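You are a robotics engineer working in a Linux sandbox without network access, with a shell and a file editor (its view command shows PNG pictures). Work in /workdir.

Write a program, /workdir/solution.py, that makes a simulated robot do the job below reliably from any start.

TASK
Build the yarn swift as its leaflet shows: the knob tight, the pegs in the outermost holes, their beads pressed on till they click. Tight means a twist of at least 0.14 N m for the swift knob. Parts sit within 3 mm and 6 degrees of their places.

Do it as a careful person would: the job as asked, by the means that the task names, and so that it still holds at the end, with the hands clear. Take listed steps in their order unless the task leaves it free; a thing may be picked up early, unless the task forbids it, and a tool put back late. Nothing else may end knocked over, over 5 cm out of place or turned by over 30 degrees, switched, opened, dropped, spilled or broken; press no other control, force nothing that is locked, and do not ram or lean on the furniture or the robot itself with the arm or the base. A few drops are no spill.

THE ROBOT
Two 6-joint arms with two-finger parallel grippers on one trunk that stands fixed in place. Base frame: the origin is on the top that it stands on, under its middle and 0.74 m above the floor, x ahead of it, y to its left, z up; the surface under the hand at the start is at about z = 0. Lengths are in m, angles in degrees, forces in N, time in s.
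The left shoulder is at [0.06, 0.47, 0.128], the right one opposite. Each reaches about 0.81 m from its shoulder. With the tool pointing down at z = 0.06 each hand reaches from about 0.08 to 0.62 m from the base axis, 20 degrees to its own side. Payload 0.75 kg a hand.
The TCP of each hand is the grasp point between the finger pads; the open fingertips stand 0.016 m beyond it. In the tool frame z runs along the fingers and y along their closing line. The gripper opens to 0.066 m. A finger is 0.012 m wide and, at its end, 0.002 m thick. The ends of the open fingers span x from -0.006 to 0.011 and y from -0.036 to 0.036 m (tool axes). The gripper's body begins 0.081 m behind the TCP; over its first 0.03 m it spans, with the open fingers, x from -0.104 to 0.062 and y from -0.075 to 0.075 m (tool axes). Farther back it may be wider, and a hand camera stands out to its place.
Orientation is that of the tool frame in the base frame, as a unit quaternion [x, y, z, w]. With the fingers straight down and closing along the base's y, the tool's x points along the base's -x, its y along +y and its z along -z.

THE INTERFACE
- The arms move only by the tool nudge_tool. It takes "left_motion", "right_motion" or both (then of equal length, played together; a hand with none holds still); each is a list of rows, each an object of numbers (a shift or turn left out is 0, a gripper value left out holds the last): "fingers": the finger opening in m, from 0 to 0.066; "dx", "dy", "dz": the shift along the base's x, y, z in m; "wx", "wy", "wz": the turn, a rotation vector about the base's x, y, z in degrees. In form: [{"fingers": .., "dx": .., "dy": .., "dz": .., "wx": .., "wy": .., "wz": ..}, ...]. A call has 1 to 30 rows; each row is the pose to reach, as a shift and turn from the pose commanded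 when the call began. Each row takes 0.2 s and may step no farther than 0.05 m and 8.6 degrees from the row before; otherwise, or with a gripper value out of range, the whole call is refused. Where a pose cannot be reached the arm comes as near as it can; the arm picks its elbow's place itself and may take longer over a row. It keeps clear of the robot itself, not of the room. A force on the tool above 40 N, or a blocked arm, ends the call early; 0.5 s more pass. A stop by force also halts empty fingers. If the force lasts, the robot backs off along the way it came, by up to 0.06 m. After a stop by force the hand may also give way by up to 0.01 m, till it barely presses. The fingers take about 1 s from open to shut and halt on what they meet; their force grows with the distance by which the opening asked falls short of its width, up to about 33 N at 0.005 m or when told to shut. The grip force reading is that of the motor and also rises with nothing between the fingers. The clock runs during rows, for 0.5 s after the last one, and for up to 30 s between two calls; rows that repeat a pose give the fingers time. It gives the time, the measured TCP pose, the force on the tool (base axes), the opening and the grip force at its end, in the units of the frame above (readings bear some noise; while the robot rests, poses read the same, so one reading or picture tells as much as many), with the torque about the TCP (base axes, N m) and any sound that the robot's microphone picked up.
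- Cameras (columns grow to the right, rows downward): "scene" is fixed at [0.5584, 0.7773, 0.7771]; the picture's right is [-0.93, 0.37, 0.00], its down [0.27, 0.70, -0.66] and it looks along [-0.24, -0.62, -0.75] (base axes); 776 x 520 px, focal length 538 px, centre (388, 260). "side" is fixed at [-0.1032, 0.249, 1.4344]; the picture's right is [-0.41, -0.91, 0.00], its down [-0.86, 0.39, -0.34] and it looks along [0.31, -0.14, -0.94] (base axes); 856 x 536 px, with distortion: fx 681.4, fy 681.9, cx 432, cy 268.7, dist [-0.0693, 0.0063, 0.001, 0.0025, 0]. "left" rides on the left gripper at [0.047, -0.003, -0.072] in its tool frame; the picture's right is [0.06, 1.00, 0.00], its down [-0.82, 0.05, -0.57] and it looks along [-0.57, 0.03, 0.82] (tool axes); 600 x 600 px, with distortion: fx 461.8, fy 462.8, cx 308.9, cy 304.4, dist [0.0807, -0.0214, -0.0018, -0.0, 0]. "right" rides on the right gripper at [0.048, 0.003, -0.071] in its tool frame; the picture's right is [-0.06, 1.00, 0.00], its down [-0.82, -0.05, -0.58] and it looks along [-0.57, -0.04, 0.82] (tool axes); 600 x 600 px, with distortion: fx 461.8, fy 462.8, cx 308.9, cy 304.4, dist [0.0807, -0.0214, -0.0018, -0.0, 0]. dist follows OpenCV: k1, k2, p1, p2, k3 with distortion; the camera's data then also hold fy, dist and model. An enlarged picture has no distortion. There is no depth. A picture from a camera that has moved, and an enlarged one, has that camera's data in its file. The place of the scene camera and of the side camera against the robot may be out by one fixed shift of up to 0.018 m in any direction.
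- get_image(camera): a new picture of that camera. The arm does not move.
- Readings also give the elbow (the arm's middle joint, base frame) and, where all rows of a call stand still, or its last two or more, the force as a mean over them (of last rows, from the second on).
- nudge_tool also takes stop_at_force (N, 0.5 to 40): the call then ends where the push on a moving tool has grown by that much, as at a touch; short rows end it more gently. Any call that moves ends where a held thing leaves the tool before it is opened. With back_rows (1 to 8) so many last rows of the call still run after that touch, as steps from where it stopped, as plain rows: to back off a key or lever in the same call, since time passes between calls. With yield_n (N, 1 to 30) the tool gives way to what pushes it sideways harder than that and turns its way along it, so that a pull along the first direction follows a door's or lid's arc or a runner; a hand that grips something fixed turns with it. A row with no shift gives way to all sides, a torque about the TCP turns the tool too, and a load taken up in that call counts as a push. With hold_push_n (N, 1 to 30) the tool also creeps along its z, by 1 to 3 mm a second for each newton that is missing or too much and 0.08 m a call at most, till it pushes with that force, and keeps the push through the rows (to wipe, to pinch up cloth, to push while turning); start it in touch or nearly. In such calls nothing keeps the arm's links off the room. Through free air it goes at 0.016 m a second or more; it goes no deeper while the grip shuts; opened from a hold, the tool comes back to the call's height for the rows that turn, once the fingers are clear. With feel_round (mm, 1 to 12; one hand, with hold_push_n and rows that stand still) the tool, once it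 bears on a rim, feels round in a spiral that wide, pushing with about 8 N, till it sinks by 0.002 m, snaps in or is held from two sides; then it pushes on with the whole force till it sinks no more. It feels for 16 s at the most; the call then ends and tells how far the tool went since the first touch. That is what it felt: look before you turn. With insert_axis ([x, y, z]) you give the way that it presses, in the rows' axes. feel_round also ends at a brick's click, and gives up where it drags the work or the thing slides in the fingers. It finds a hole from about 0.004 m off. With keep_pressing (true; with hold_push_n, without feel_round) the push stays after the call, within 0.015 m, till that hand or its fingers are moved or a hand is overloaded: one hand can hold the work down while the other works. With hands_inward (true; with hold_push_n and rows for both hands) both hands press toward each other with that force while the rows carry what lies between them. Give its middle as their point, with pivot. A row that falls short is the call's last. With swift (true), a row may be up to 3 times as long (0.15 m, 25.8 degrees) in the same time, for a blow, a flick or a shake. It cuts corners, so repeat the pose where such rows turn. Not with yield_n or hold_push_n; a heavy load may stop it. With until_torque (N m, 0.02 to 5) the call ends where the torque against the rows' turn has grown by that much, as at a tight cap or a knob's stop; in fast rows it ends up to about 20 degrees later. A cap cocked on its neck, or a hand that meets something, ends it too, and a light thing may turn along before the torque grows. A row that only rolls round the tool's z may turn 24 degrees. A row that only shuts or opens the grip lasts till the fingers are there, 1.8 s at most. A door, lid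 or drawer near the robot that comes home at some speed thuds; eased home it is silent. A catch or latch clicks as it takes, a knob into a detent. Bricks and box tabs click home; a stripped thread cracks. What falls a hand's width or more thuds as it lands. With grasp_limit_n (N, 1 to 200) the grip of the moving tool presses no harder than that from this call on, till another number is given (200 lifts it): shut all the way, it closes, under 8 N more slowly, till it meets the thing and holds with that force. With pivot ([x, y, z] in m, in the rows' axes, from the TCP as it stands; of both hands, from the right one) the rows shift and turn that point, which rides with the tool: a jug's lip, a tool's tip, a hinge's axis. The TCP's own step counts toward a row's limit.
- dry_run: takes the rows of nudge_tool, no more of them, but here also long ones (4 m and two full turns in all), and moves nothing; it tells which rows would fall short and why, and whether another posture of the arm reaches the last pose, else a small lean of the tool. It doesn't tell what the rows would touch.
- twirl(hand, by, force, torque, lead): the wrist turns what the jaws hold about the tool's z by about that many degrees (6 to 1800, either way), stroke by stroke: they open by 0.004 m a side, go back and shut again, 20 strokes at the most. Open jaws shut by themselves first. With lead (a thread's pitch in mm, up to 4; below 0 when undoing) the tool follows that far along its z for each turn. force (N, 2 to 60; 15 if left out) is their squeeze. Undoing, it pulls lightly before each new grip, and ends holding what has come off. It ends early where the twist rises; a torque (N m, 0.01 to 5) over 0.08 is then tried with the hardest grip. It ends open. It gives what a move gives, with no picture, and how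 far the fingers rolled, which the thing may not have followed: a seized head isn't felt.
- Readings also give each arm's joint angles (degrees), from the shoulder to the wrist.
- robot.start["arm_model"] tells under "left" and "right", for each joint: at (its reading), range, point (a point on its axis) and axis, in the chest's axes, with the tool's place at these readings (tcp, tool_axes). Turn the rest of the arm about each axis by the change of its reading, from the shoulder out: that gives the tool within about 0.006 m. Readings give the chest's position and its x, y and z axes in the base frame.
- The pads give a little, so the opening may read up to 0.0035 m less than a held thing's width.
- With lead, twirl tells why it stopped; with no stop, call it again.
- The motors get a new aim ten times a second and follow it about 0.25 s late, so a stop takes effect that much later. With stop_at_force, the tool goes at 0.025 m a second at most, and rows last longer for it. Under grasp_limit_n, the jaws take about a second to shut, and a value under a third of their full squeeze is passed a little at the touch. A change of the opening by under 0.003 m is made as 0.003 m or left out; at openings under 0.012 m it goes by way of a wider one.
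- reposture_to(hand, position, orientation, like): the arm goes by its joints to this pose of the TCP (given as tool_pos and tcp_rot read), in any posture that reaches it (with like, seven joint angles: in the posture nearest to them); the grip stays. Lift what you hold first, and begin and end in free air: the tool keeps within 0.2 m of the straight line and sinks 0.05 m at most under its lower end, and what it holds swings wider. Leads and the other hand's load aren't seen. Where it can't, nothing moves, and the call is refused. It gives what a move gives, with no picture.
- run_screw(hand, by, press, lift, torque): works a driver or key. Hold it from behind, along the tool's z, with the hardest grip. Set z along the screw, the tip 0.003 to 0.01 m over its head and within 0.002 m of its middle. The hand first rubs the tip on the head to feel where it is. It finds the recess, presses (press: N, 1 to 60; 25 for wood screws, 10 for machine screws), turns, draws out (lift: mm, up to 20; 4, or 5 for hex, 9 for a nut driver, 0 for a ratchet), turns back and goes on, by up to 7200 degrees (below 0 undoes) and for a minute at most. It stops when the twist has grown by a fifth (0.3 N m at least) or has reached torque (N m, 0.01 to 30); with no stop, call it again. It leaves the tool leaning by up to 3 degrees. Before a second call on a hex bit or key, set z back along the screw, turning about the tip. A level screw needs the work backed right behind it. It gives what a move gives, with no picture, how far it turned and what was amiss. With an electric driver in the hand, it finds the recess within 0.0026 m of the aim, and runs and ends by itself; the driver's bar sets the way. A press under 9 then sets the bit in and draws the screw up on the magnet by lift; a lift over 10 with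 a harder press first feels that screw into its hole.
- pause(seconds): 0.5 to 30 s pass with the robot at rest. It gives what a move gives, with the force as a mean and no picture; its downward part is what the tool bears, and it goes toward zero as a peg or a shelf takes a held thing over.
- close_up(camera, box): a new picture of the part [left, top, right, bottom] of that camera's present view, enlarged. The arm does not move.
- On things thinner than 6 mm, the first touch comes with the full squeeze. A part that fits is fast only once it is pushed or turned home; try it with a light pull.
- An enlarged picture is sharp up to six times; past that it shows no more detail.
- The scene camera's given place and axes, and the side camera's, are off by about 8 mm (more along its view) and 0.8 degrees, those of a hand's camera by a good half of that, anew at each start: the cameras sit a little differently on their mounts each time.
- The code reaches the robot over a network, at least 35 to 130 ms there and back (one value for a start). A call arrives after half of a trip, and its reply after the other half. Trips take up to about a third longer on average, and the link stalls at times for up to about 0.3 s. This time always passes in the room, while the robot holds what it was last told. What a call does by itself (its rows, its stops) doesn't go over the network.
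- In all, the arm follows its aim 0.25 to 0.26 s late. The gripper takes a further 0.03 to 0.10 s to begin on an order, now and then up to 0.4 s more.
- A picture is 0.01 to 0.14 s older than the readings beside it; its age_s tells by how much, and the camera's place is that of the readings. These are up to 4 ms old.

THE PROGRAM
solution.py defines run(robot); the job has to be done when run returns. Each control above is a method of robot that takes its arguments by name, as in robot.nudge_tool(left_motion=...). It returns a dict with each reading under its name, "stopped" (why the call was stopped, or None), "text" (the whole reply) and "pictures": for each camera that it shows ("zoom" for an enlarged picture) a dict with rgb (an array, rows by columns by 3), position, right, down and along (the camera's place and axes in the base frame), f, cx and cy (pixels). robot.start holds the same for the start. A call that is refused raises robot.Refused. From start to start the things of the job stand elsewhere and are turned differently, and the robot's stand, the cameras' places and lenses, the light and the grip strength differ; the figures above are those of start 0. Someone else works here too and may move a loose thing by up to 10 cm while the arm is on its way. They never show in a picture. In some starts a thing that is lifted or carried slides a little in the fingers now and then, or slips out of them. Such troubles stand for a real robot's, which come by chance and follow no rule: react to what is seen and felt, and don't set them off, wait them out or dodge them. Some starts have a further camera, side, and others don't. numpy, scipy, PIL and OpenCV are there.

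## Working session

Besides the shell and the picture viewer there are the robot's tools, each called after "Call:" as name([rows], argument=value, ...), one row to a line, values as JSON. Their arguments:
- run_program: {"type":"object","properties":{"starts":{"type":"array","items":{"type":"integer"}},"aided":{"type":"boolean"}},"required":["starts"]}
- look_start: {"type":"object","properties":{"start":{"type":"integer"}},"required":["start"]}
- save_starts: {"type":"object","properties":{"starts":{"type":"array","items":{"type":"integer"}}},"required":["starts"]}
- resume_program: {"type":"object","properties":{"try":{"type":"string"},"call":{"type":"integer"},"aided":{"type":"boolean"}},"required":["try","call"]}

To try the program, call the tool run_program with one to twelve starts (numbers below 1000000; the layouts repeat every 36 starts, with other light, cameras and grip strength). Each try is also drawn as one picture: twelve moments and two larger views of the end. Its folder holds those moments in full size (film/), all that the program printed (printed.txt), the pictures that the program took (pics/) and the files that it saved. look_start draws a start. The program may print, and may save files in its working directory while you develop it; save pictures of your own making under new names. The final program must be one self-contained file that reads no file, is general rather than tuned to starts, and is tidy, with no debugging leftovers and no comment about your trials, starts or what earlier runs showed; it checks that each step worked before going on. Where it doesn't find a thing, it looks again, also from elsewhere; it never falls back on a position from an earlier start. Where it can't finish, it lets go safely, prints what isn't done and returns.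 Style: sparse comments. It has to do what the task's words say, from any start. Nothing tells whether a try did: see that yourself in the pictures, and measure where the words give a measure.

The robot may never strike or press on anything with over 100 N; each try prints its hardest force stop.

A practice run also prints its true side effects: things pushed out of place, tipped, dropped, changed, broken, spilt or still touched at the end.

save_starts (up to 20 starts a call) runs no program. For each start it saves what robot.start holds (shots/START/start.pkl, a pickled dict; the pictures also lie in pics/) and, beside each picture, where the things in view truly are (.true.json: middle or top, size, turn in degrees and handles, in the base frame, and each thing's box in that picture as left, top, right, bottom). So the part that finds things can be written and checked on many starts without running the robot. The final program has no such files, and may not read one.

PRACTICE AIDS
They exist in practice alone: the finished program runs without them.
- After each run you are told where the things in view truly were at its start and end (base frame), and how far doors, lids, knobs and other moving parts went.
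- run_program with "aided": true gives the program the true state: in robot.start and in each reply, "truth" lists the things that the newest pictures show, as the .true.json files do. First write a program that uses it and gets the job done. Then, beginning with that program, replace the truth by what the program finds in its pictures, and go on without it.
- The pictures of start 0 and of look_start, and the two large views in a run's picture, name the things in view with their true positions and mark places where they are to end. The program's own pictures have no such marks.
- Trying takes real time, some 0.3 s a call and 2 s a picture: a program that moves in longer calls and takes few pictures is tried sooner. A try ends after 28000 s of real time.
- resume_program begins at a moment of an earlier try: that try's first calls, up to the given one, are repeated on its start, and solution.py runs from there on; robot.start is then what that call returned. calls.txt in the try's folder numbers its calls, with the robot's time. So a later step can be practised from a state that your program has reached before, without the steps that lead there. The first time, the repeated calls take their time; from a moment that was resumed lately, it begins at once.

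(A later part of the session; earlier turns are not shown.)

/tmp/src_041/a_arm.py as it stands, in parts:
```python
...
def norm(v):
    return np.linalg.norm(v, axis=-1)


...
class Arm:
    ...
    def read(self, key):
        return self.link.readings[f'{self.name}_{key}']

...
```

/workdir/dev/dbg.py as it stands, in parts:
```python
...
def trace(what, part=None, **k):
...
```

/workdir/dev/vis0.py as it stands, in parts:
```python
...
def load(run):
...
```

```bash
cd /workdir && awk '$1>=196 && $1<=232' runs/042_start38/trace.txt | cut -c1-190; echo; grep "site\|FAILED\|stopp\|away" runs/042_start45/trace.txt | cut -c1-230
```

```text
199 286s track foot [235.5,27.9,0.0] err[-1.5,1.9,0.0] tilt0/0.0 yaw-20.5 tilt1.8 (160,0) met=0.69
199 286s seated orange arm [234.6,27.6,80.8] err[-2.2,1.6,-0.2] tilt0/1.4 met=0.88 d=[0.0,-0.0,0.1]
202 294s confirm collar [188.2,-197.1,0.0] err[-5.8,-47.1,-0.5] tilt0/0.0 score=0.00 both=[0.0]
204 296s found collar [198.9,-98.5,0.0] err[-1.1,1.5,-0.5] tilt0/0.0 scores=[66.4]
207 306s track foot [235.4,27.5,0.0] err[-1.6,1.5,0.0] tilt0/0.0 yaw-19.8 tilt0.4 (160,0) met=0.89
211 312s track foot [235.3,27.6,0.0] err[-1.7,1.6,0.0] tilt0/0.0 yaw-53.7 tilt0.3 (126,0) met=0.88
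214 320s confirm collar [198.9,-98.8,0.0] err[-1.1,1.2,-0.5] tilt0/0.0 score=0.82 both=[0.8]
216 322s over collar [198.9,-98.8,0.0] r g36.0 F[-1.4,-6.2,3.8] cost1.7 pitch0 miss=[0.3,-0.8,-0.2]
218 323s load collar [199.6,-98.9,0.9] err[-1.4,0.1,0.4] tilt0/0.0 r g22.5 F[-1.1,-6.5,2.1] off[1.4,0.2,17.2] met=0.66 moved=[0.3,-0.6,-0.9]
221 328s load collar [233.6,27.1,141.3] err[-1.4,1.1,0.8] tilt0/0.1 r g22.5 F[5.6,12.2,3.5] off[1.6,-0.4,16.3] met=0.72 moved=[-0.2,-0.3,-0.5]
221 328s track foot [235.8,27.3,0.0] err[-1.2,1.3,0.0] tilt0/0.0 yaw-53.6 tilt0.3 (126,0) met=0.88
222 330s aim collar [233.6,27.1,141.3] r g22.5 F[2.8,10.3,3.0] miss=[-0.0,-0.5,5.0] X=[235.8,27.3,117.7]
224 333s in collar [233.6,27.1,141.3] r g22.5 F[-2.1,-4.1,0.6] miss=[0.4,0.1,-4.1] x=[-2.7,-9.6]
225 334s lower collar [233.6,27.1,141.3] r g22.5 F[5.5,15.6,4.9] miss=[0.0,0.4,1.2]
226 334s load collar [236.1,27.5,97.7] err[-0.9,0.5,0.2] tilt0/0.3 r g22.5 F[5.5,15.6,4.9] off[1.5,-0.7,15.8] met=0.71 moved=[0.1,-0.3,0.5]
226 334s track foot [236.1,27.1,0.0] err[-0.9,1.1,0.0] tilt0/0.0 yaw-53.4 tilt0.3 (126,0) met=0.75
226 334s down collar [236.1,27.5,97.7] miss=[-0.2,0.3,0.7]
230 338s track foot [235.9,27.5,0.0] err[-1.1,1.5,0.0] tilt0/0.0 yaw-53.5 tilt0.4 (126,0) met=0.75
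230 338s seated collar [235.8,27.4,97.5] err[-1.2,1.4,-0.0] tilt0/0.0 met=0.85 d=[-0.0,-0.1,0.5]
232 342s confirm knob [60.0,-118.8,-0.0] err[-1.0,-0.8,0.0] tilt0/0.0 score=0.43 both=[0.4]

44 66s site foot [300.8,42.8,0.0] site=[260.8,22.8,0.0]
44 66s away bead [373.2,152.7,0.0] spot=[420.0,320.0,0.0]
58 98s site foot [300.8,42.8,0.0] site=[260.8,22.8,0.0]
58 98s away bead [165.7,45.2,0.0] spot=[60.0,140.0,0.0]
72 116s site foot [300.8,42.8,0.0] site=[260.8,22.8,0.0]
72 116s away bead [298.2,162.3,0.0] spot=[320.0,340.0,0.0]
87 134s site foot [300.8,42.8,0.0] site=[260.8,22.8,0.0]
101 154s site foot [260.7,23.4,0.0] site=[260.7,23.4,0.0]
193 274s FAILED the orange arm is not in its place tb=
216 ['run', 'follow', 'drive', 'travel']  stopped in row 18 (right hand): the force on the tool passed its limit at 40 N (the readings are fro
216 314s FAILED the right arm was stopped: stopped in row 18 (right hand): the force on the tool passed its limit at 40 N (the readings are from after the stop); the  tb=
311 460s stroke knob [80.1,-215.5,113.0] r g31.4 F[0.4,2.1,0.7] T0.10 q6 161.3 [80.7,-215.8,129.1] stopped=None
321 480s stroke knob [80.1,-215.7,112.5] r g31.8 F[-0.1,-1.9,-0.2] T0.12 q6 161.1 [80.4,-216.4,131.3] stopped=None
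327 494s stroke knob [79.9,-215.4,111.6] r g31.9 F[1.3,-1.5,1.0] T0.15 q6 161.1 [80.3,-215.3,129.5] stopped=None
335 508s stroke knob [80.1,-215.4,110.4] r g32.5 F[1.2,-2.1,0.0] T0.11 q6 161.2 [80.8,-216.1,129.8] stopped=None
341 522s stroke knob [80.0,-215.1,109.4] r g32.4 F[-1.0,0.3,2.9] T0.16 q6 161.2 [80.8,-215.9,126.7] stopped=None
349 ['roll', 'screw', 'attempt', 'work']  stopped in row 19 (right hand): the torque grew by the amount asked; the commanded pose is now the m
349 536s stroke knob [80.2,-215.1,108.4] r g32.9 F[-2.2,-3.0,-1.1] T-0.35 q6 96.3 [80.0,-216.5,127.0] stopped=stopped in row 19 (right hand): the torque grew by the amoun
426 651s FAILED the cross was not gripped tb=
507 757s FAILED the cross was not gripped tb=
563 824s FAILED no room to put the peg down tb=
574 838s FAILED no room to put the peg down tb=
585 846s FAILED no room to put the peg down tb=
596 854s FAILED no room to put the peg down tb=
607 862s FAILED no room to put the peg down tb=
618 870s FAILED no room to put the peg down tb=
629 877s FAILED no room to put the peg down tb=
```

View /workdir/runs/042_start45/film.png

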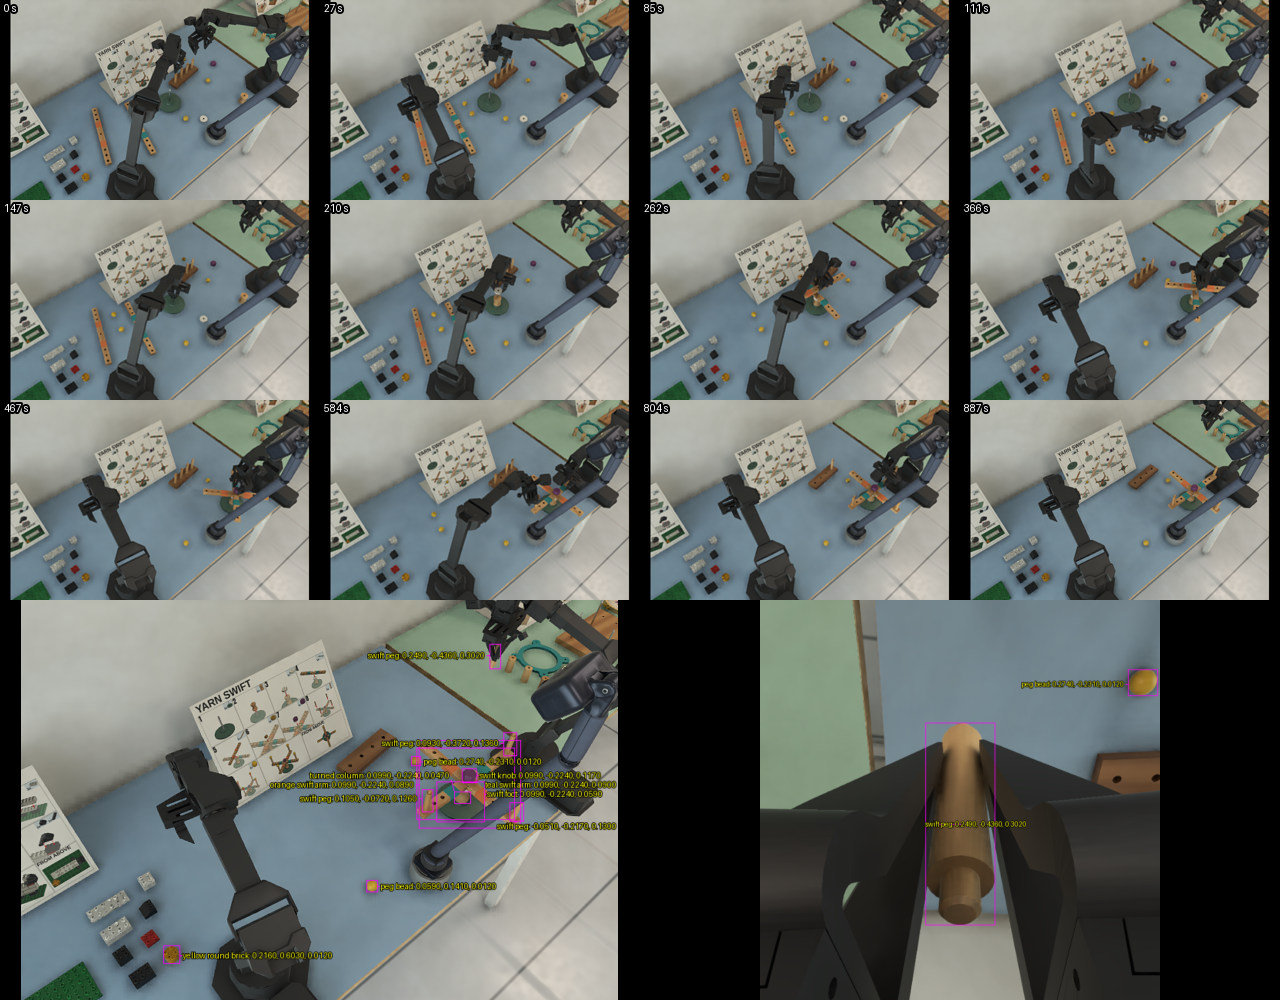

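```bash
cd /workdir && awk '$1>=172 && $1<=262' runs/042_start45/trace.txt | cut -c1-200; python3 - <<'E'
import pickle,numpy as np
L=pickle.load(open('/workdir/runs/042_start45/log.pkl','rb'))
for name,kw,d,_ in L[186:220]:
    T=d.get('truth') or []
    h=[(t['name'][:6],np.round(t['centre'],3).tolist(),t['yaw'],t['tilt']) for t in T if t['name'] in('swift foot','orange swift arm','teal swift arm')]
    print(d.get('n'),name[:5],d.get('stack',[])[2:6],np.round(d.get('right_tool_pos',0),3),d.get('right_finger_gap'),np.round(d.get('left_tool_pos',0),3),d.get('left_finger_gap'),h[:2] if d['n'] in (189,191,193,196,199,202,205,208,210,212,214,216) else '')
E
```

```text
172 249s confirm orange arm [359.7,435.8,0.0] err[0.7,2.8,0.0] tilt0/0.0 score=0.95 both=[1.0]
177 254s over orange arm [359.7,435.8,0.0] l g49.7 F[0.9,-0.8,-1.0] cost0.4 pitch0 miss=[0.6,-0.5,-0.9]
179 256s load orange arm [359.3,434.3,0.3] err[0.3,2.4,0.3] tilt0/0.3 l g27.7 F[-2.2,0.3,-0.4] off[1.3,1.3,21.3] met=0.88 moved=[-0.1,-1.4,-0.3]
182 262s load orange arm [262.1,24.2,139.3] err[1.0,0.2,-0.7] tilt0/0.1 l g27.7 F[1.8,-2.2,2.9] off[1.2,-0.1,21.0] met=0.87 moved=[-0.0,0.5,0.3]
182 262s track foot [260.8,22.9,0.0] err[1.8,0.9,0.0] tilt0/0.0 yaw174.9 tilt0.3 (174,0) met=0.98
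186 267s aim orange arm [262.1,24.2,139.3] l g27.7 F[2.1,-5.0,0.5] miss=[0.1,-0.6,2.1] X=[260.8,22.9,109.7]
187 269s in orange arm [262.1,24.2,139.3] l g27.7 F[-2.7,2.2,0.8] miss=[0.4,0.4,-3.1] x=[0.9,10.0]
188 270s lower orange arm [262.1,24.2,139.3] l g27.7 F[0.7,-1.5,5.7] miss=[-0.3,0.0,-1.0]
189 270s load orange arm [260.6,23.1,90.4] err[1.6,1.2,-0.6] tilt0/0.1 l g27.7 F[0.7,-1.5,5.7] off[1.1,0.4,21.3] met=0.89 moved=[0.2,0.1,0.1]
189 270s track foot [260.8,22.9,0.0] err[1.8,0.9,0.0] tilt0/0.0 yaw174.9 tilt0.4 (174,0) met=0.98
189 270s down orange arm [260.6,23.1,90.4] miss=[-0.2,-0.2,-1.1]
193 274s track foot [260.7,23.3,0.0] err[1.7,1.3,0.0] tilt0/0.0 yaw174.6 tilt2.7 (175,0) met=0.47
193 274s seated orange arm [260.5,22.7,83.9] err[1.6,1.0,-2.1] tilt7/2.4 met=0.49 d=[-0.5,0.0,2.6]
193 274s FAILED the orange arm is not in its place tb=
201 282s track foot [260.4,23.3,0.0] err[1.4,1.3,0.0] tilt0/0.0 yaw175.1 tilt1.5 (175,0) met=0.97
207 294s found orange arm [259.1,24.0,86.2] err[1.1,2.0,0.2] tilt7/7.1 scores=[59.3,63.3,59.6,62.3,55.2,62.2,62.8,59.6,25.1,53.4,53.3,53.7]
210 305s confirm orange arm [259.2,24.4,86.2] err[1.2,2.3,0.2] tilt7/7.1 score=0.74 both=[0.7]
212 307s over orange arm [259.2,24.4,86.2] r g50.0 F[-4.0,-8.4,-0.9] cost0.2 pitch0 miss=[-0.3,-0.6,-0.7]
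214 309s load orange arm [259.4,23.4,85.4] err[1.4,1.4,-0.6] tilt7/6.6 r g28.2 F[-3.0,-6.1,0.5] off[-68.0,1.8,21.4] met=0.87 moved=[0.9,-0.2,0.8]
216 ['run', 'follow', 'drive', 'travel']  stopped in row 18 (right hand): the force on the tool passed its limit at 40 N (the readings are fro
216 314s FAILED the right arm was stopped: stopped in row 18 (right hand): the force on the tool passed its limit at 40 N (the readings are from after the stop); the  tb=
226 327s track foot [260.4,23.5,0.0] err[183.4,239.5,0.0] tilt0/0.0 yaw130.0 tilt0.8 (134,0) met=0.12
228 328s found scores=[]
230 332s found foot [79.7,-214.6,0.0] err[2.7,1.4,0.0] tilt0/0.0 scores=[55.4]
232 336s track foot [80.1,-214.7,0.0] err[3.1,1.3,0.0] tilt0/0.0 yaw134.3 tilt0.1 (134,0) met=0.92
233 336s load orange arm [316.1,-418.4,279.3] err[23.4,10.3,-35.8] tilt7/9.7 r g22.9 F[1.3,0.6,-3.1] off[-67.0,1.5,22.2] met=0.38 moved=[4.8,4.8,1.9]
236 345s load orange arm [511.9,-444.8,25.4] err[15.0,8.3,-39.6] tilt7/0.6 r g22.9 F[0.8,0.6,3.8] off[-62.1,6.7,24.0] met=0.45 moved=[7.8,0.8,3.3]
237 347s put orange arm [518.4,-439.2,0.7] r g22.9 F[2.1,-1.1,2.1] tilt=0 cost=0.38 miss=[-1.6,0.9,0.7] pitch=9.65
240 350s confirm orange arm [520.1,-446.2,-0.0] err[12.1,6.8,0.0] tilt0/0.0 score=0.46 both=[0.5]
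242 351s confirm orange arm [512.3,-451.1,-0.0] err[4.3,1.9,0.0] tilt0/0.0 score=0.93 both=[0.9]
244 352s confirm orange arm [512.2,-451.1,-0.0] err[4.2,1.9,0.0] tilt0/0.0 score=0.88 both=[0.9]
249 358s over orange arm [512.2,-451.1,-0.0] r g49.9 F[7.3,0.7,-3.1] cost0.3 pitch0 miss=[-0.2,0.5,-1.2]
251 359s load orange arm [512.6,-451.0,-0.7] err[4.6,3.0,-0.7] tilt0/0.4 r g27.6 F[7.1,1.2,0.5] off[1.2,0.6,21.0] met=0.89 moved=[-0.4,-0.2,0.7]
254 366s load orange arm [78.1,-214.2,139.4] err[3.1,-0.2,-0.6] tilt1/0.5 r g27.6 F[0.9,1.5,3.6] off[0.7,0.5,21.8] met=0.90 moved=[-0.1,0.3,0.0]
254 366s track foot [80.5,-215.6,0.0] err[3.5,0.4,0.0] tilt0/0.0 yaw134.3 tilt0.6 (134,0) met=0.93
256 369s aim orange arm [78.1,-214.2,139.4] r g27.6 F[0.2,1.3,-0.1] miss=[-0.2,-0.3,4.8] X=[80.5,-215.6,109.7]
257 370s in orange arm [78.1,-214.2,139.4] r g27.6 F[-0.1,-2.3,1.2] miss=[-0.7,-1.3,-4.0] x=[-7.1,-7.0]
258 372s lower orange arm [78.1,-214.2,139.4] r g27.6 F[0.7,0.8,3.7] miss=[0.5,-0.6,0.0]
259 372s load orange arm [80.8,-216.1,91.9] err[2.9,-0.2,-0.1] tilt0/0.7 r g27.6 F[0.7,0.8,3.7] off[0.6,0.8,21.8] met=0.89 moved=[0.1,0.0,-0.3]
259 372s track foot [80.3,-216.1,0.0] err[3.3,-0.1,0.0] tilt0/0.0 yaw134.3 tilt0.5 (134,0) met=0.96
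259 372s down orange arm [80.8,-216.1,91.9] miss=[-0.3,0.4,0.4]
186 nudge ['run', 'push', 'nudge', 'settle'] [ 0.247 -0.438  0.3  ] 0.0541 [0.256 0.018 0.136] 0.0277 
187 nudge ['run', 'push', 'rub', 'insert'] [ 0.247 -0.438  0.3  ] 0.0541 [0.257 0.018 0.131] 0.0277 
188 nudge ['run', 'follow', 'move', 'lower'] [ 0.247 -0.438  0.3  ] 0.0541 [0.256 0.018 0.115] 0.0277 
189 get_i ['sight', 'insert', 'stack', 'attempt'] 0 None 0 None [('swift ', [0.259, 0.022, 0.059], -87.0, 0), ('teal s', [0.259, 0.022, 0.089], 174.0, 0)]
190 nudge ['run', 'push', 'relax', 'leave'] [ 0.247 -0.438  0.3  ] 0.0541 [0.256 0.018 0.115] 0.0277 
191 nudge ['grip', 'release', 'leave', 'stack'] [ 0.247 -0.438  0.3  ] 0.0541 [0.255 0.017 0.115] 0.0416 [('swift ', [0.259, 0.022, 0.059], -87.0, 0), ('teal s', [0.26, 0.022, 0.089], 175.0, 0)]
192 nudge ['run', 'follow', 'move', 'rise'] [ 0.247 -0.438  0.3  ] 0.0541 [0.255 0.017 0.158] 0.0418 
193 get_i ['leave', 'stack', 'attempt', 'work'] 0 None 0 None [('swift ', [0.259, 0.022, 0.059], -87.0, 0), ('teal s', [0.26, 0.022, 0.089], 175.0, 0)]
194 nudge ['run', 'push', 'relax', 'lift_hands'] [ 0.247 -0.438  0.3  ] 0.0541 [0.255 0.017 0.159] 0.0418 
195 nudge ['grip', 'lift_hands', 'recover', 'attempt'] [ 0.246 -0.438  0.3  ] 0.066 [0.255 0.017 0.16 ] 0.0418 
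196 nudge ['run', 'follow', 'move', 'rise'] [ 0.246 -0.438  0.3  ] 0.066 [0.255 0.017 0.16 ] 0.0418 [('swift ', [0.259, 0.022, 0.059], -87.0, 0), ('teal s', [0.26, 0.022, 0.089], 175.0, 0)]
197 nudge ['run', 'push', 'relax', 'lift_hands'] [ 0.246 -0.438  0.3  ] 0.066 [0.256 0.016 0.16 ] 0.0418 
198 nudge ['grip', 'lift_hands', 'recover', 'attempt'] [ 0.246 -0.438  0.3  ] 0.066 [0.255 0.017 0.16 ] 0.0557 
199 nudge ['run', 'follow', 'move', 'rise'] [ 0.246 -0.438  0.3  ] 0.066 [0.255 0.017 0.199] 0.0557 [('swift ', [0.259, 0.022, 0.059], -87.0, 0), ('teal s', [0.26, 0.022, 0.089], 175.0, 0)]
200 nudge ['run', 'follow', 'drive', 'travel'] [ 0.246 -0.438  0.3  ] 0.066 [0.22  0.103 0.287] 0.0658 
201 get_i ['look_at', 'find_swift', 'recover', 'attempt'] 0 None 0 None 
202 nudge ['run', 'follow', 'drive', 'travel'] [ 0.246 -0.438  0.3  ] 0.066 [0.227 0.096 0.316] 0.0658 [('swift ', [0.259, 0.022, 0.059], -87.0, 0), ('teal s', [0.26, 0.022, 0.089], 175.0, 0)]
203 get_i ['look_at', 'vantages', 'search', 'recover'] 0 None 0 None 
204 nudge ['run', 'follow', 'drive', 'travel'] [ 0.246 -0.438  0.3  ] 0.066 [0.397 0.127 0.274] 0.0658 
205 get_i ['look_at', 'vantages', 'search', 'recover'] 0 None 0 None [('swift ', [0.259, 0.022, 0.059], -87.0, 0), ('teal s', [0.26, 0.022, 0.089], 175.0, 0)]
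206 nudge ['run', 'follow', 'drive', 'travel'] [ 0.246 -0.438  0.3  ] 0.066 [0.128 0.005 0.305] 0.0658 
207 get_i ['look_at', 'vantages', 'search', 'recover'] 0 None 0 None 
208 nudge ['run', 'follow', 'drive', 'park'] [ 0.246 -0.438  0.3  ] 0.066 [0.257 0.428 0.3  ] 0.0658 [('swift ', [0.259, 0.022, 0.059], -87.0, 0), ('teal s', [0.26, 0.022, 0.089], 175.0, 0)]
209 nudge ['run', 'follow', 'drive', 'travel'] [ 0.255 -0.05   0.153] 0.05 [0.257 0.429 0.3  ] 0.0658 
210 get_i ['grab', 'pick', 'stack', 'attempt'] 0 None 0 None [('swift ', [0.259, 0.022, 0.059], -87.0, 0), ('teal s', [0.26, 0.022, 0.089], 175.0, 0)]
211 nudge ['run', 'follow', 'move', 'grab'] [ 0.253 -0.049  0.113] 0.05 [0.256 0.429 0.3  ] 0.0658 
212 nudge ['run', 'push', 'nudge', 'settle'] [ 0.254 -0.05   0.108] 0.05 [0.256 0.429 0.3  ] 0.0658 [('swift ', [0.259, 0.022, 0.059], -87.0, 0), ('teal s', [0.26, 0.022, 0.089], 175.0, 0)]
213 nudge ['grip', 'grab', 'pick', 'stack'] [ 0.254 -0.05   0.108] 0.0282 [0.256 0.429 0.3  ] 0.0658 
214 get_i ['grab', 'pick', 'stack', 'attempt'] 0 None 0 None [('swift ', [0.259, 0.022, 0.059], -87.0, 0), ('teal s', [0.259, 0.022, 0.089], 175.0, 0)]
215 nudge ['run', 'follow', 'move', 'rise'] [ 0.252 -0.05   0.127] 0.0275 [0.256 0.429 0.3  ] 0.0658 
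216 nudge ['run', 'follow', 'drive', 'travel'] [ 0.052 -0.255  0.073] 0.023 [0.256 0.429 0.3  ] 0.0658 [('swift ', [0.077, -0.216, 0.059], -120.0, 0), ('teal s', [0.078, -0.216, 0.089], 134.0, 0)]
217 nudge ['run', 'push', 'relax', 'lift_hands'] [ 0.051 -0.254  0.076] 0.0229 [0.256 0.429 0.3  ] 0.0658 
218 nudge ['run', 'follow', 'move', 'rise'] [ 0.048 -0.25   0.123] 0.0229 [0.256 0.429 0.3  ] 0.0658 
219 nudge ['run', 'push', 'relax', 'lift_hands'] [ 0.047 -0.25   0.124] 0.0229 [0.256 0.428 0.3  ] 0.0658 
```

```bash
cd /workdir && for r in runs/03[58]_* runs/04[12]_*; do python3 - $r <<'E'
import sys,re
r=sys.argv[1]
L=open(r+'/trace.txt').read().split('\n')
o=[]
last={}
for i,l in enumerate(L):
    if ' found ' in l and 'confirm' in L[i-1] and 'scores=[]' not in l:
        o.append(' '.join(l.split()[:1]+l.split()[3:4]))
print(r[5:],o[:4], end=' | ')
E
done; echo; awk '$1>=186 && $1<=222' runs/042_start32/trace.txt | cut -c1-170; awk '$1>=130 && $1<=160' runs/042_start43/trace.txt | cut -c1-200
```

```text
035_start0 [] | 035_start12 [] | 035_start13 ['110 column', '145 column'] | 035_start14 [] | 035_start16 ['366 peg'] | 035_start17 [] | 035_start18 ['198 teal'] | 035_start4 ['415 peg'] | 035_start5 ['232 collar', '1297 bead'] | 035_start6 [] | 035_start8 [] | 035_start9 [] | 038_start0 [] | 038_start13 ['656 bead', '682 bead'] | 038_start20 ['128 teal'] | 038_start21 ['173 column'] | 038_start24 [] | 038_start25 ['93 column', '97 column'] | 038_start26 ['122 column', '154 column', '266 knob'] | 038_start5 [] | 041_start13 ['298 knob', '310 knob', '318 knob', '348 knob'] | 041_start21 [] | 041_start25 ['274 knob', '674 knob'] | 041_start26 [] | 041_start28 ['65 knob', '801 bead', '824 bead'] | 041_start29 ['91 bead'] | 041_start30 ['95 foot', '354 knob', '358 knob',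 '366 knob'] | 041_start31 ['250 collar', '872 bead', '895 bead'] | 042_start32 [] | 042_start33 [] | 042_start34 [] | 042_start37 ['556 bead', '560 bead', '594 bead'] | 042_start38 ['204 collar', '381 peg', '427 peg'] | 042_start39 [] | 042_start40 ['491 bead'] | 042_start41 [] | 042_start42 [] | 042_start43 [] | 042_start44 ['454 bead'] | 042_start45 ['555 peg'] | 
188 269s aim collar [237.2,38.0,139.0] l g22.4 F[-0.3,-0.3,-0.9] miss=[-0.2,0.4,5.1] X=[237.6,36.9,117.7]
189 271s in collar [237.2,38.0,139.0] l g22.4 F[-0.3,2.7,1.3] miss=[-0.2,0.6,-3.4] x=[-2.5,9.7]
190 272s lower collar [237.2,38.0,139.0] l g22.4 F[1.5,-6.1,10.6] miss=[-0.1,-0.3,10.0]
193 276s lower collar [237.2,38.0,139.0] l g22.4 F[1.5,-4.9,11.5] miss=[0.2,-0.1,0.0]
194 276s load collar [237.9,36.7,97.2] err[-5.1,2.7,0.7] tilt0/0.3 l g22.4 F[1.5,-4.9,11.5] off[1.6,-0.9,16.2] met=0.69 moved=[-0.2,0.1,-0.1]
194 276s track foot [237.9,36.9,0.0] err[-5.1,1.9,0.0] tilt0/0.0 yaw-14.8 tilt1.0 (-15,0) met=0.81
194 276s down collar [237.9,36.7,97.2] miss=[-0.1,-0.3,0.2]
198 279s track foot [237.8,37.3,0.0] err[-5.2,2.3,0.0] tilt0/0.0 yaw-15.0 tilt1.3 (-15,0) met=0.88
198 279s seated collar [238.2,36.4,96.8] err[-3.8,1.4,-0.7] tilt0/0.0 met=0.45 d=[0.4,-0.9,-0.2]
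198 279s FAILED the collar is not in its place tb=
206 287s track foot [237.8,37.1,0.0] err[-5.2,2.1,0.0] tilt0/0.0 yaw-14.8 tilt0.7 (-15,0) met=0.97
212 299s found collar [237.6,37.1,96.7] err[-4.4,2.1,-0.8] tilt0/0.0 scores=[52.1,53.0,48.4,44.0,50.7,20.2,52.2,53.7]
215 312s confirm knob [15.2,-104.5,0.0] err[-3.8,1.5,0.0] tilt0/0.0 score=0.44 both=[0.4]
217 315s over knob [15.2,-104.5,0.0] r g54.0 F[-0.1,-2.9,0.9] cost2.6 pitch0 miss=[-0.0,-0.8,0.5]
219 316s load knob [15.7,-102.5,1.1] err[-4.0,1.3,1.1] tilt0/2.0 r g32.7 F[0.2,2.9,3.6] off[-0.8,-1.4,19.2] met=0.46 moved=[0.6,1.9,-1.1]
131 200s confirm teal arm [332.6,189.1,0.0] err[-2.4,3.1,0.0] tilt0/0.0 score=0.86 both=[0.9]
133 202s over teal arm [332.6,189.1,0.0] l g49.9 F[-7.0,7.0,2.6] cost0.8 pitch0 miss=[0.4,0.8,0.1]
135 204s load teal arm [332.4,188.7,0.2] err[-2.6,3.7,0.2] tilt0/0.3 l g27.6 F[-4.6,2.8,4.2] off[2.7,0.7,17.4] met=0.87 moved=[0.1,-0.5,-0.2]
137 ['run', 'follow', 'drive', 'travel']  stopped in row 3 (left hand): the held thing left the tool; the commanded pose is now the measured o
137 207s FAILED the left arm was stopped: stopped in row 3 (left hand): the held thing left the tool; the commanded pose is now the measured one tb=
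146 216s track foot [281.8,5.0,0.0] err[-1.2,1.0,0.0] tilt0/0.0 met=0.78
153 230s found teal arm [332.0,185.2,0.0] err[-1.0,2.2,0.0] tilt0/0.0 scores=[71.5,67.2,66.6,67.0,57.3,55.8,56.0,36.2,29.0,66.8,50.0,67.2,37.0]
155 237s confirm teal arm [331.3,186.6,0.0] err[-1.7,3.6,0.0] tilt0/0.0 score=0.85 both=[0.9]
157 240s over teal arm [331.3,186.6,0.0] l g50.4 F[-5.6,3.9,3.2] cost0.7 pitch0 miss=[-0.7,0.3,-0.0]
159 241s load teal arm [330.8,186.1,0.2] err[-2.3,3.2,0.2] tilt0/0.3 l g27.6 F[-1.9,1.2,3.4] off[1.9,0.8,17.4] met=0.88 moved=[0.5,-0.5,-0.2]
```

```bash
cd /workdir/dev && python3 rs.py s420 042:45 193 201 210 raw
```

```text
(no output)
```

View /workdir/view/m.png

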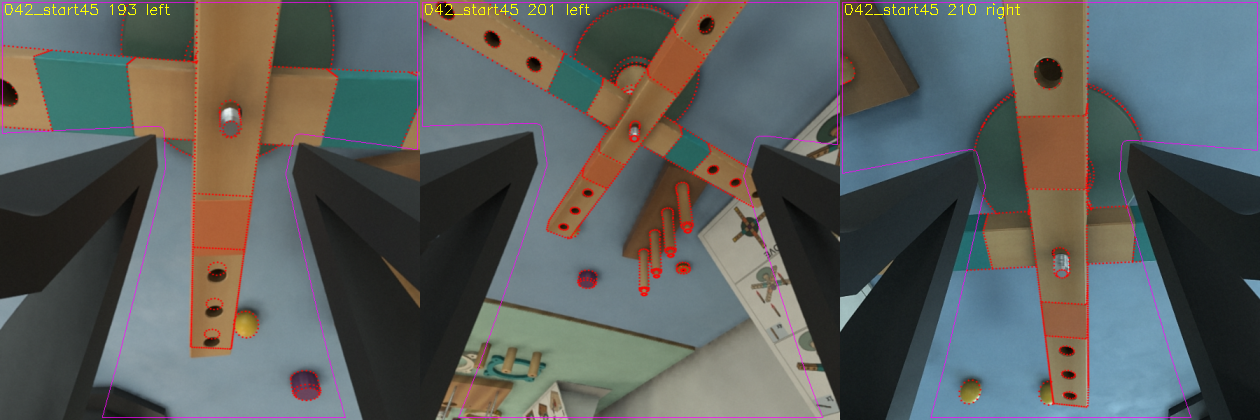

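```bash
cd /workdir && awk '$1>=85 && $1<=125' runs/041_start30/trace.txt | cut -c1-170 | head -14; python3 - <<'E'
import pickle,numpy as np,glob
# what was moved by someone else, and when
for r in sorted(glob.glob('/workdir/runs/04[2]_*')+glob.glob('/workdir/runs/03[58]_*')):
    try: L=pickle.load(open(r+'/log.pkl','rb'))
    except Exception as e: continue
    prev={}; out=[]
    for name,kw,d,_ in L:
        T=d.get('truth')
        if not T: continue
        for t in T:
            if t['name'] in ('peg bead','swift peg'): continue
            c=np.array(t['centre'])
            if t['name'] in prev and c[2]<.06 and prev[t['name']][2]<.06 and np.linalg.norm(c-prev[t['name']])>.015:
                tips=[np.array(d[h+'_tool_pos']) for h in('left','right') if h+'_tool_pos' in d]
                if tips and min(np.linalg.norm(p-c) for p in tips)>.06 and t['name']=='swift foot': out.append((d['n'],t['name'],d['stack'][3:7],np.round((c-prev[t['name']])[:2],3).tolist()))
            prev[t['name']]=c
    if out: print(r[-12:],out[:3])
E
```

```text
85 142s load bead [98.5,-159.1,29.2] err[3.5,-3.1,0.2] tilt0/0.2 r g24.8 F[1.4,1.1,2.9] off[1.5,-0.6,18.2] met=0.95 moved=[0.3,0.7,0.4]
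87 145s put bead [99.2,-159.8,0.2] r g24.8 F[-1.6,-5.8,5.7] tilt=0 cost=0.15 miss=[-0.9,0.3,0.2] pitch=0.57
90 148s confirm bead [99.2,-159.3,0.0] err[4.2,-3.3,0.0] tilt0/0.0 score=0.84 both=[0.8]
90 148s site foot [243.4,83.4,0.0] site=[243.4,13.4,0.0]
93 157s confirm foot [243.6,81.5,0.0] err[-77.4,-15.5,0.0] tilt0/0.0 score=0.00 both=[0.0]
95 160s found foot [327.5,91.0,0.0] err[6.5,-6.0,0.0] tilt0/0.0 scores=[74.9]
97 163s confirm foot [328.8,90.9,0.0] err[7.8,-6.1,0.0] tilt0/0.0 score=0.71 both=[0.7]
99 166s over foot [328.8,90.9,0.0] l g30.1 F[-0.8,2.5,1.4] cost0.4 pitch0 miss=[-0.2,0.8,-0.8]
104 171s confirm foot [328.3,91.2,0.0] err[7.3,-5.8,0.0] tilt0/0.0 score=0.81 both=[0.8]
104 171s site foot [328.3,91.2,0.0] site=[248.3,21.2,0.0]
106 175s confirm foot [328.3,91.0,0.0] err[7.3,-6.0,0.0] tilt0/0.0 score=0.76 both=[0.8]
108 178s over foot [328.3,91.0,0.0] l g29.8 F[-3.9,6.6,0.1] cost0.4 pitch0 miss=[-0.1,0.7,-0.9]
117 192s confirm foot [252.2,20.0,0.0] err[6.2,-5.0,0.0] tilt0/0.0 score=0.79 both=[0.8]
117 192s site foot [252.2,20.0,0.0] site=[252.2,20.0,0.0]
```

```bash
cd /workdir && cat dev/rs.py | head -60; cat dev/res.py dev/x_bar.py; ls runs | sed 's/_start.*//' | sort | uniq -c | tail -12 | tr '\n' ' '; df -h /workdir | tail -1
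```

```text
from off import *
import off
off.trace=lambda *a,**k:None
def R_(name): return sorted(glob.glob('/workdir/runs/%s_start%s'%tuple(name.split(':'))))[0]
_L={}
def log(run):
    if run not in _L:
        L=readlog(run);_L[run]=L[:1]+[('pad',{},{'pictures':{},'n':-1},'')]*(L[1][2]['n']-1)+L[1:]
    return _L[run]
def setstate(J,st):
    P=[Part(*p) for p in st['parts']];J.swift,J.loose=P[:st['nswift']],P[st['nswift']:];J.foot=P[0] if P else None
    J.pegs={k:P[i] for k,i in st['pegs'].items()};J.beads={k:P[i] for k,i in st['beads'].items()}
    for a in J.arms:
        a.errors,a.command,l,a.offset,a.load_axes,a.table_colour,a.mount=st['arms'][a.name];a.load=None if l is None else P[l]
        if st['helper']==a.name:J.helper=a
def restore(run,n):
    """Job at the picture of call n (or the last one before it), and that view."""
    L=log(run)
    class Rb: start=L[0][2]
    J=Job(Rb);e=[l for l in L[1:n+1] if l[2]['pictures']][-1];d=e[2]
    J.link.readings=[l[2] for l in L[:d['n']+1] if 'left_tool_pos' in l[2]][-1];setstate(J,d['state'])
    if os.path.exists(run+'/end.pkl'):
        t,J.fixed,_=pickle.load(open(run+'/end.pkl','rb'));J.table=Table.__new__(Table);J.table.__dict__=t
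    J.link.call=lambda name,**k:{'pictures':{k['camera']:picture(d)}}
    v=J.look([a for a in J.arms if a.name==e[1]['camera']][0]);v.truth=d.get('truth');v.n=d['n'];return J,v
if __name__=='__main__':
    ims=[];lab=[];size=450;raw=False
    for a in sys.argv[1:]:
        if ':' in a: run=R_(a)
        elif a=='raw': raw=True
        elif a[0]=='s': size=int(a[1:])
        else:
            J,v=restore(run,int(a));ims.append(v.rgb[:,:,::-1] if raw else draw(v,J.swift+J.loose));lab.append('%s %d %s'%(run[-11:],v.n,v.arm.name))
    mosaic(ims,'/workdir/view/m.png',min(len(ims),1800//size),size,size,lab)

def restore(robot, name, n, base=None):
    """Job as it was at call n of an earlier run (base: the run holding the survey)."""
    L = pickle.load(open('/workdir/runs/%s/log.pkl' % name, 'rb'))
    B = pickle.load(open('/workdir/runs/%s/log.pkl' % base, 'rb')) if base else L
    class Rb: start = B[0][2]
    J = Job(Rb); J.link.robot = robot; robot.n = n
    upto = [l[2] for l in L[1:] if l[2]['n'] <= n]
    J.link.readings = [d for d in upto if 'left_tool_pos' in d][-1]
    st = [d for d in upto if 'state' in d][-1]['state']
    P = [Part(*p) for p in st['parts']]; J.swift, J.loose = P[:st['nswift']], P[st['nswift']:]; J.foot = P[0]
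    J.pegs = {k: P[i] for k, i in st['pegs'].items()}; J.beads = {k: P[i] for k, i in st['beads'].items()}; J.clicked = set(J.beads)
    for a in J.arms:
        a.errors, a.command, l, a.offset, a.load_axes, a.table_colour, a.mount = st['arms'][a.name]; a.load = None if l is None else P[l]
        a.command = a.joints()
        if st['helper'] == a.name: J.helper = a
    t, J.fixed, _ = pickle.load(open('/workdir/runs/%s/end.pkl' % (base or name), 'rb')); J.table = Table.__new__(Table); J.table.__dict__ = t
    LOG[0] = B[0]
    return J
def _run(robot):
    J = restore(robot, '038_start25', 181)
    J.recover()
    J.work(J.steps()[5:7])
      2 031       4 032       1 033       3 034      12 035       1 036       1 037       8 038       1 039       1 040       8 041      12 042 /dev/vda        252G  6.9G   75G   9% /
```

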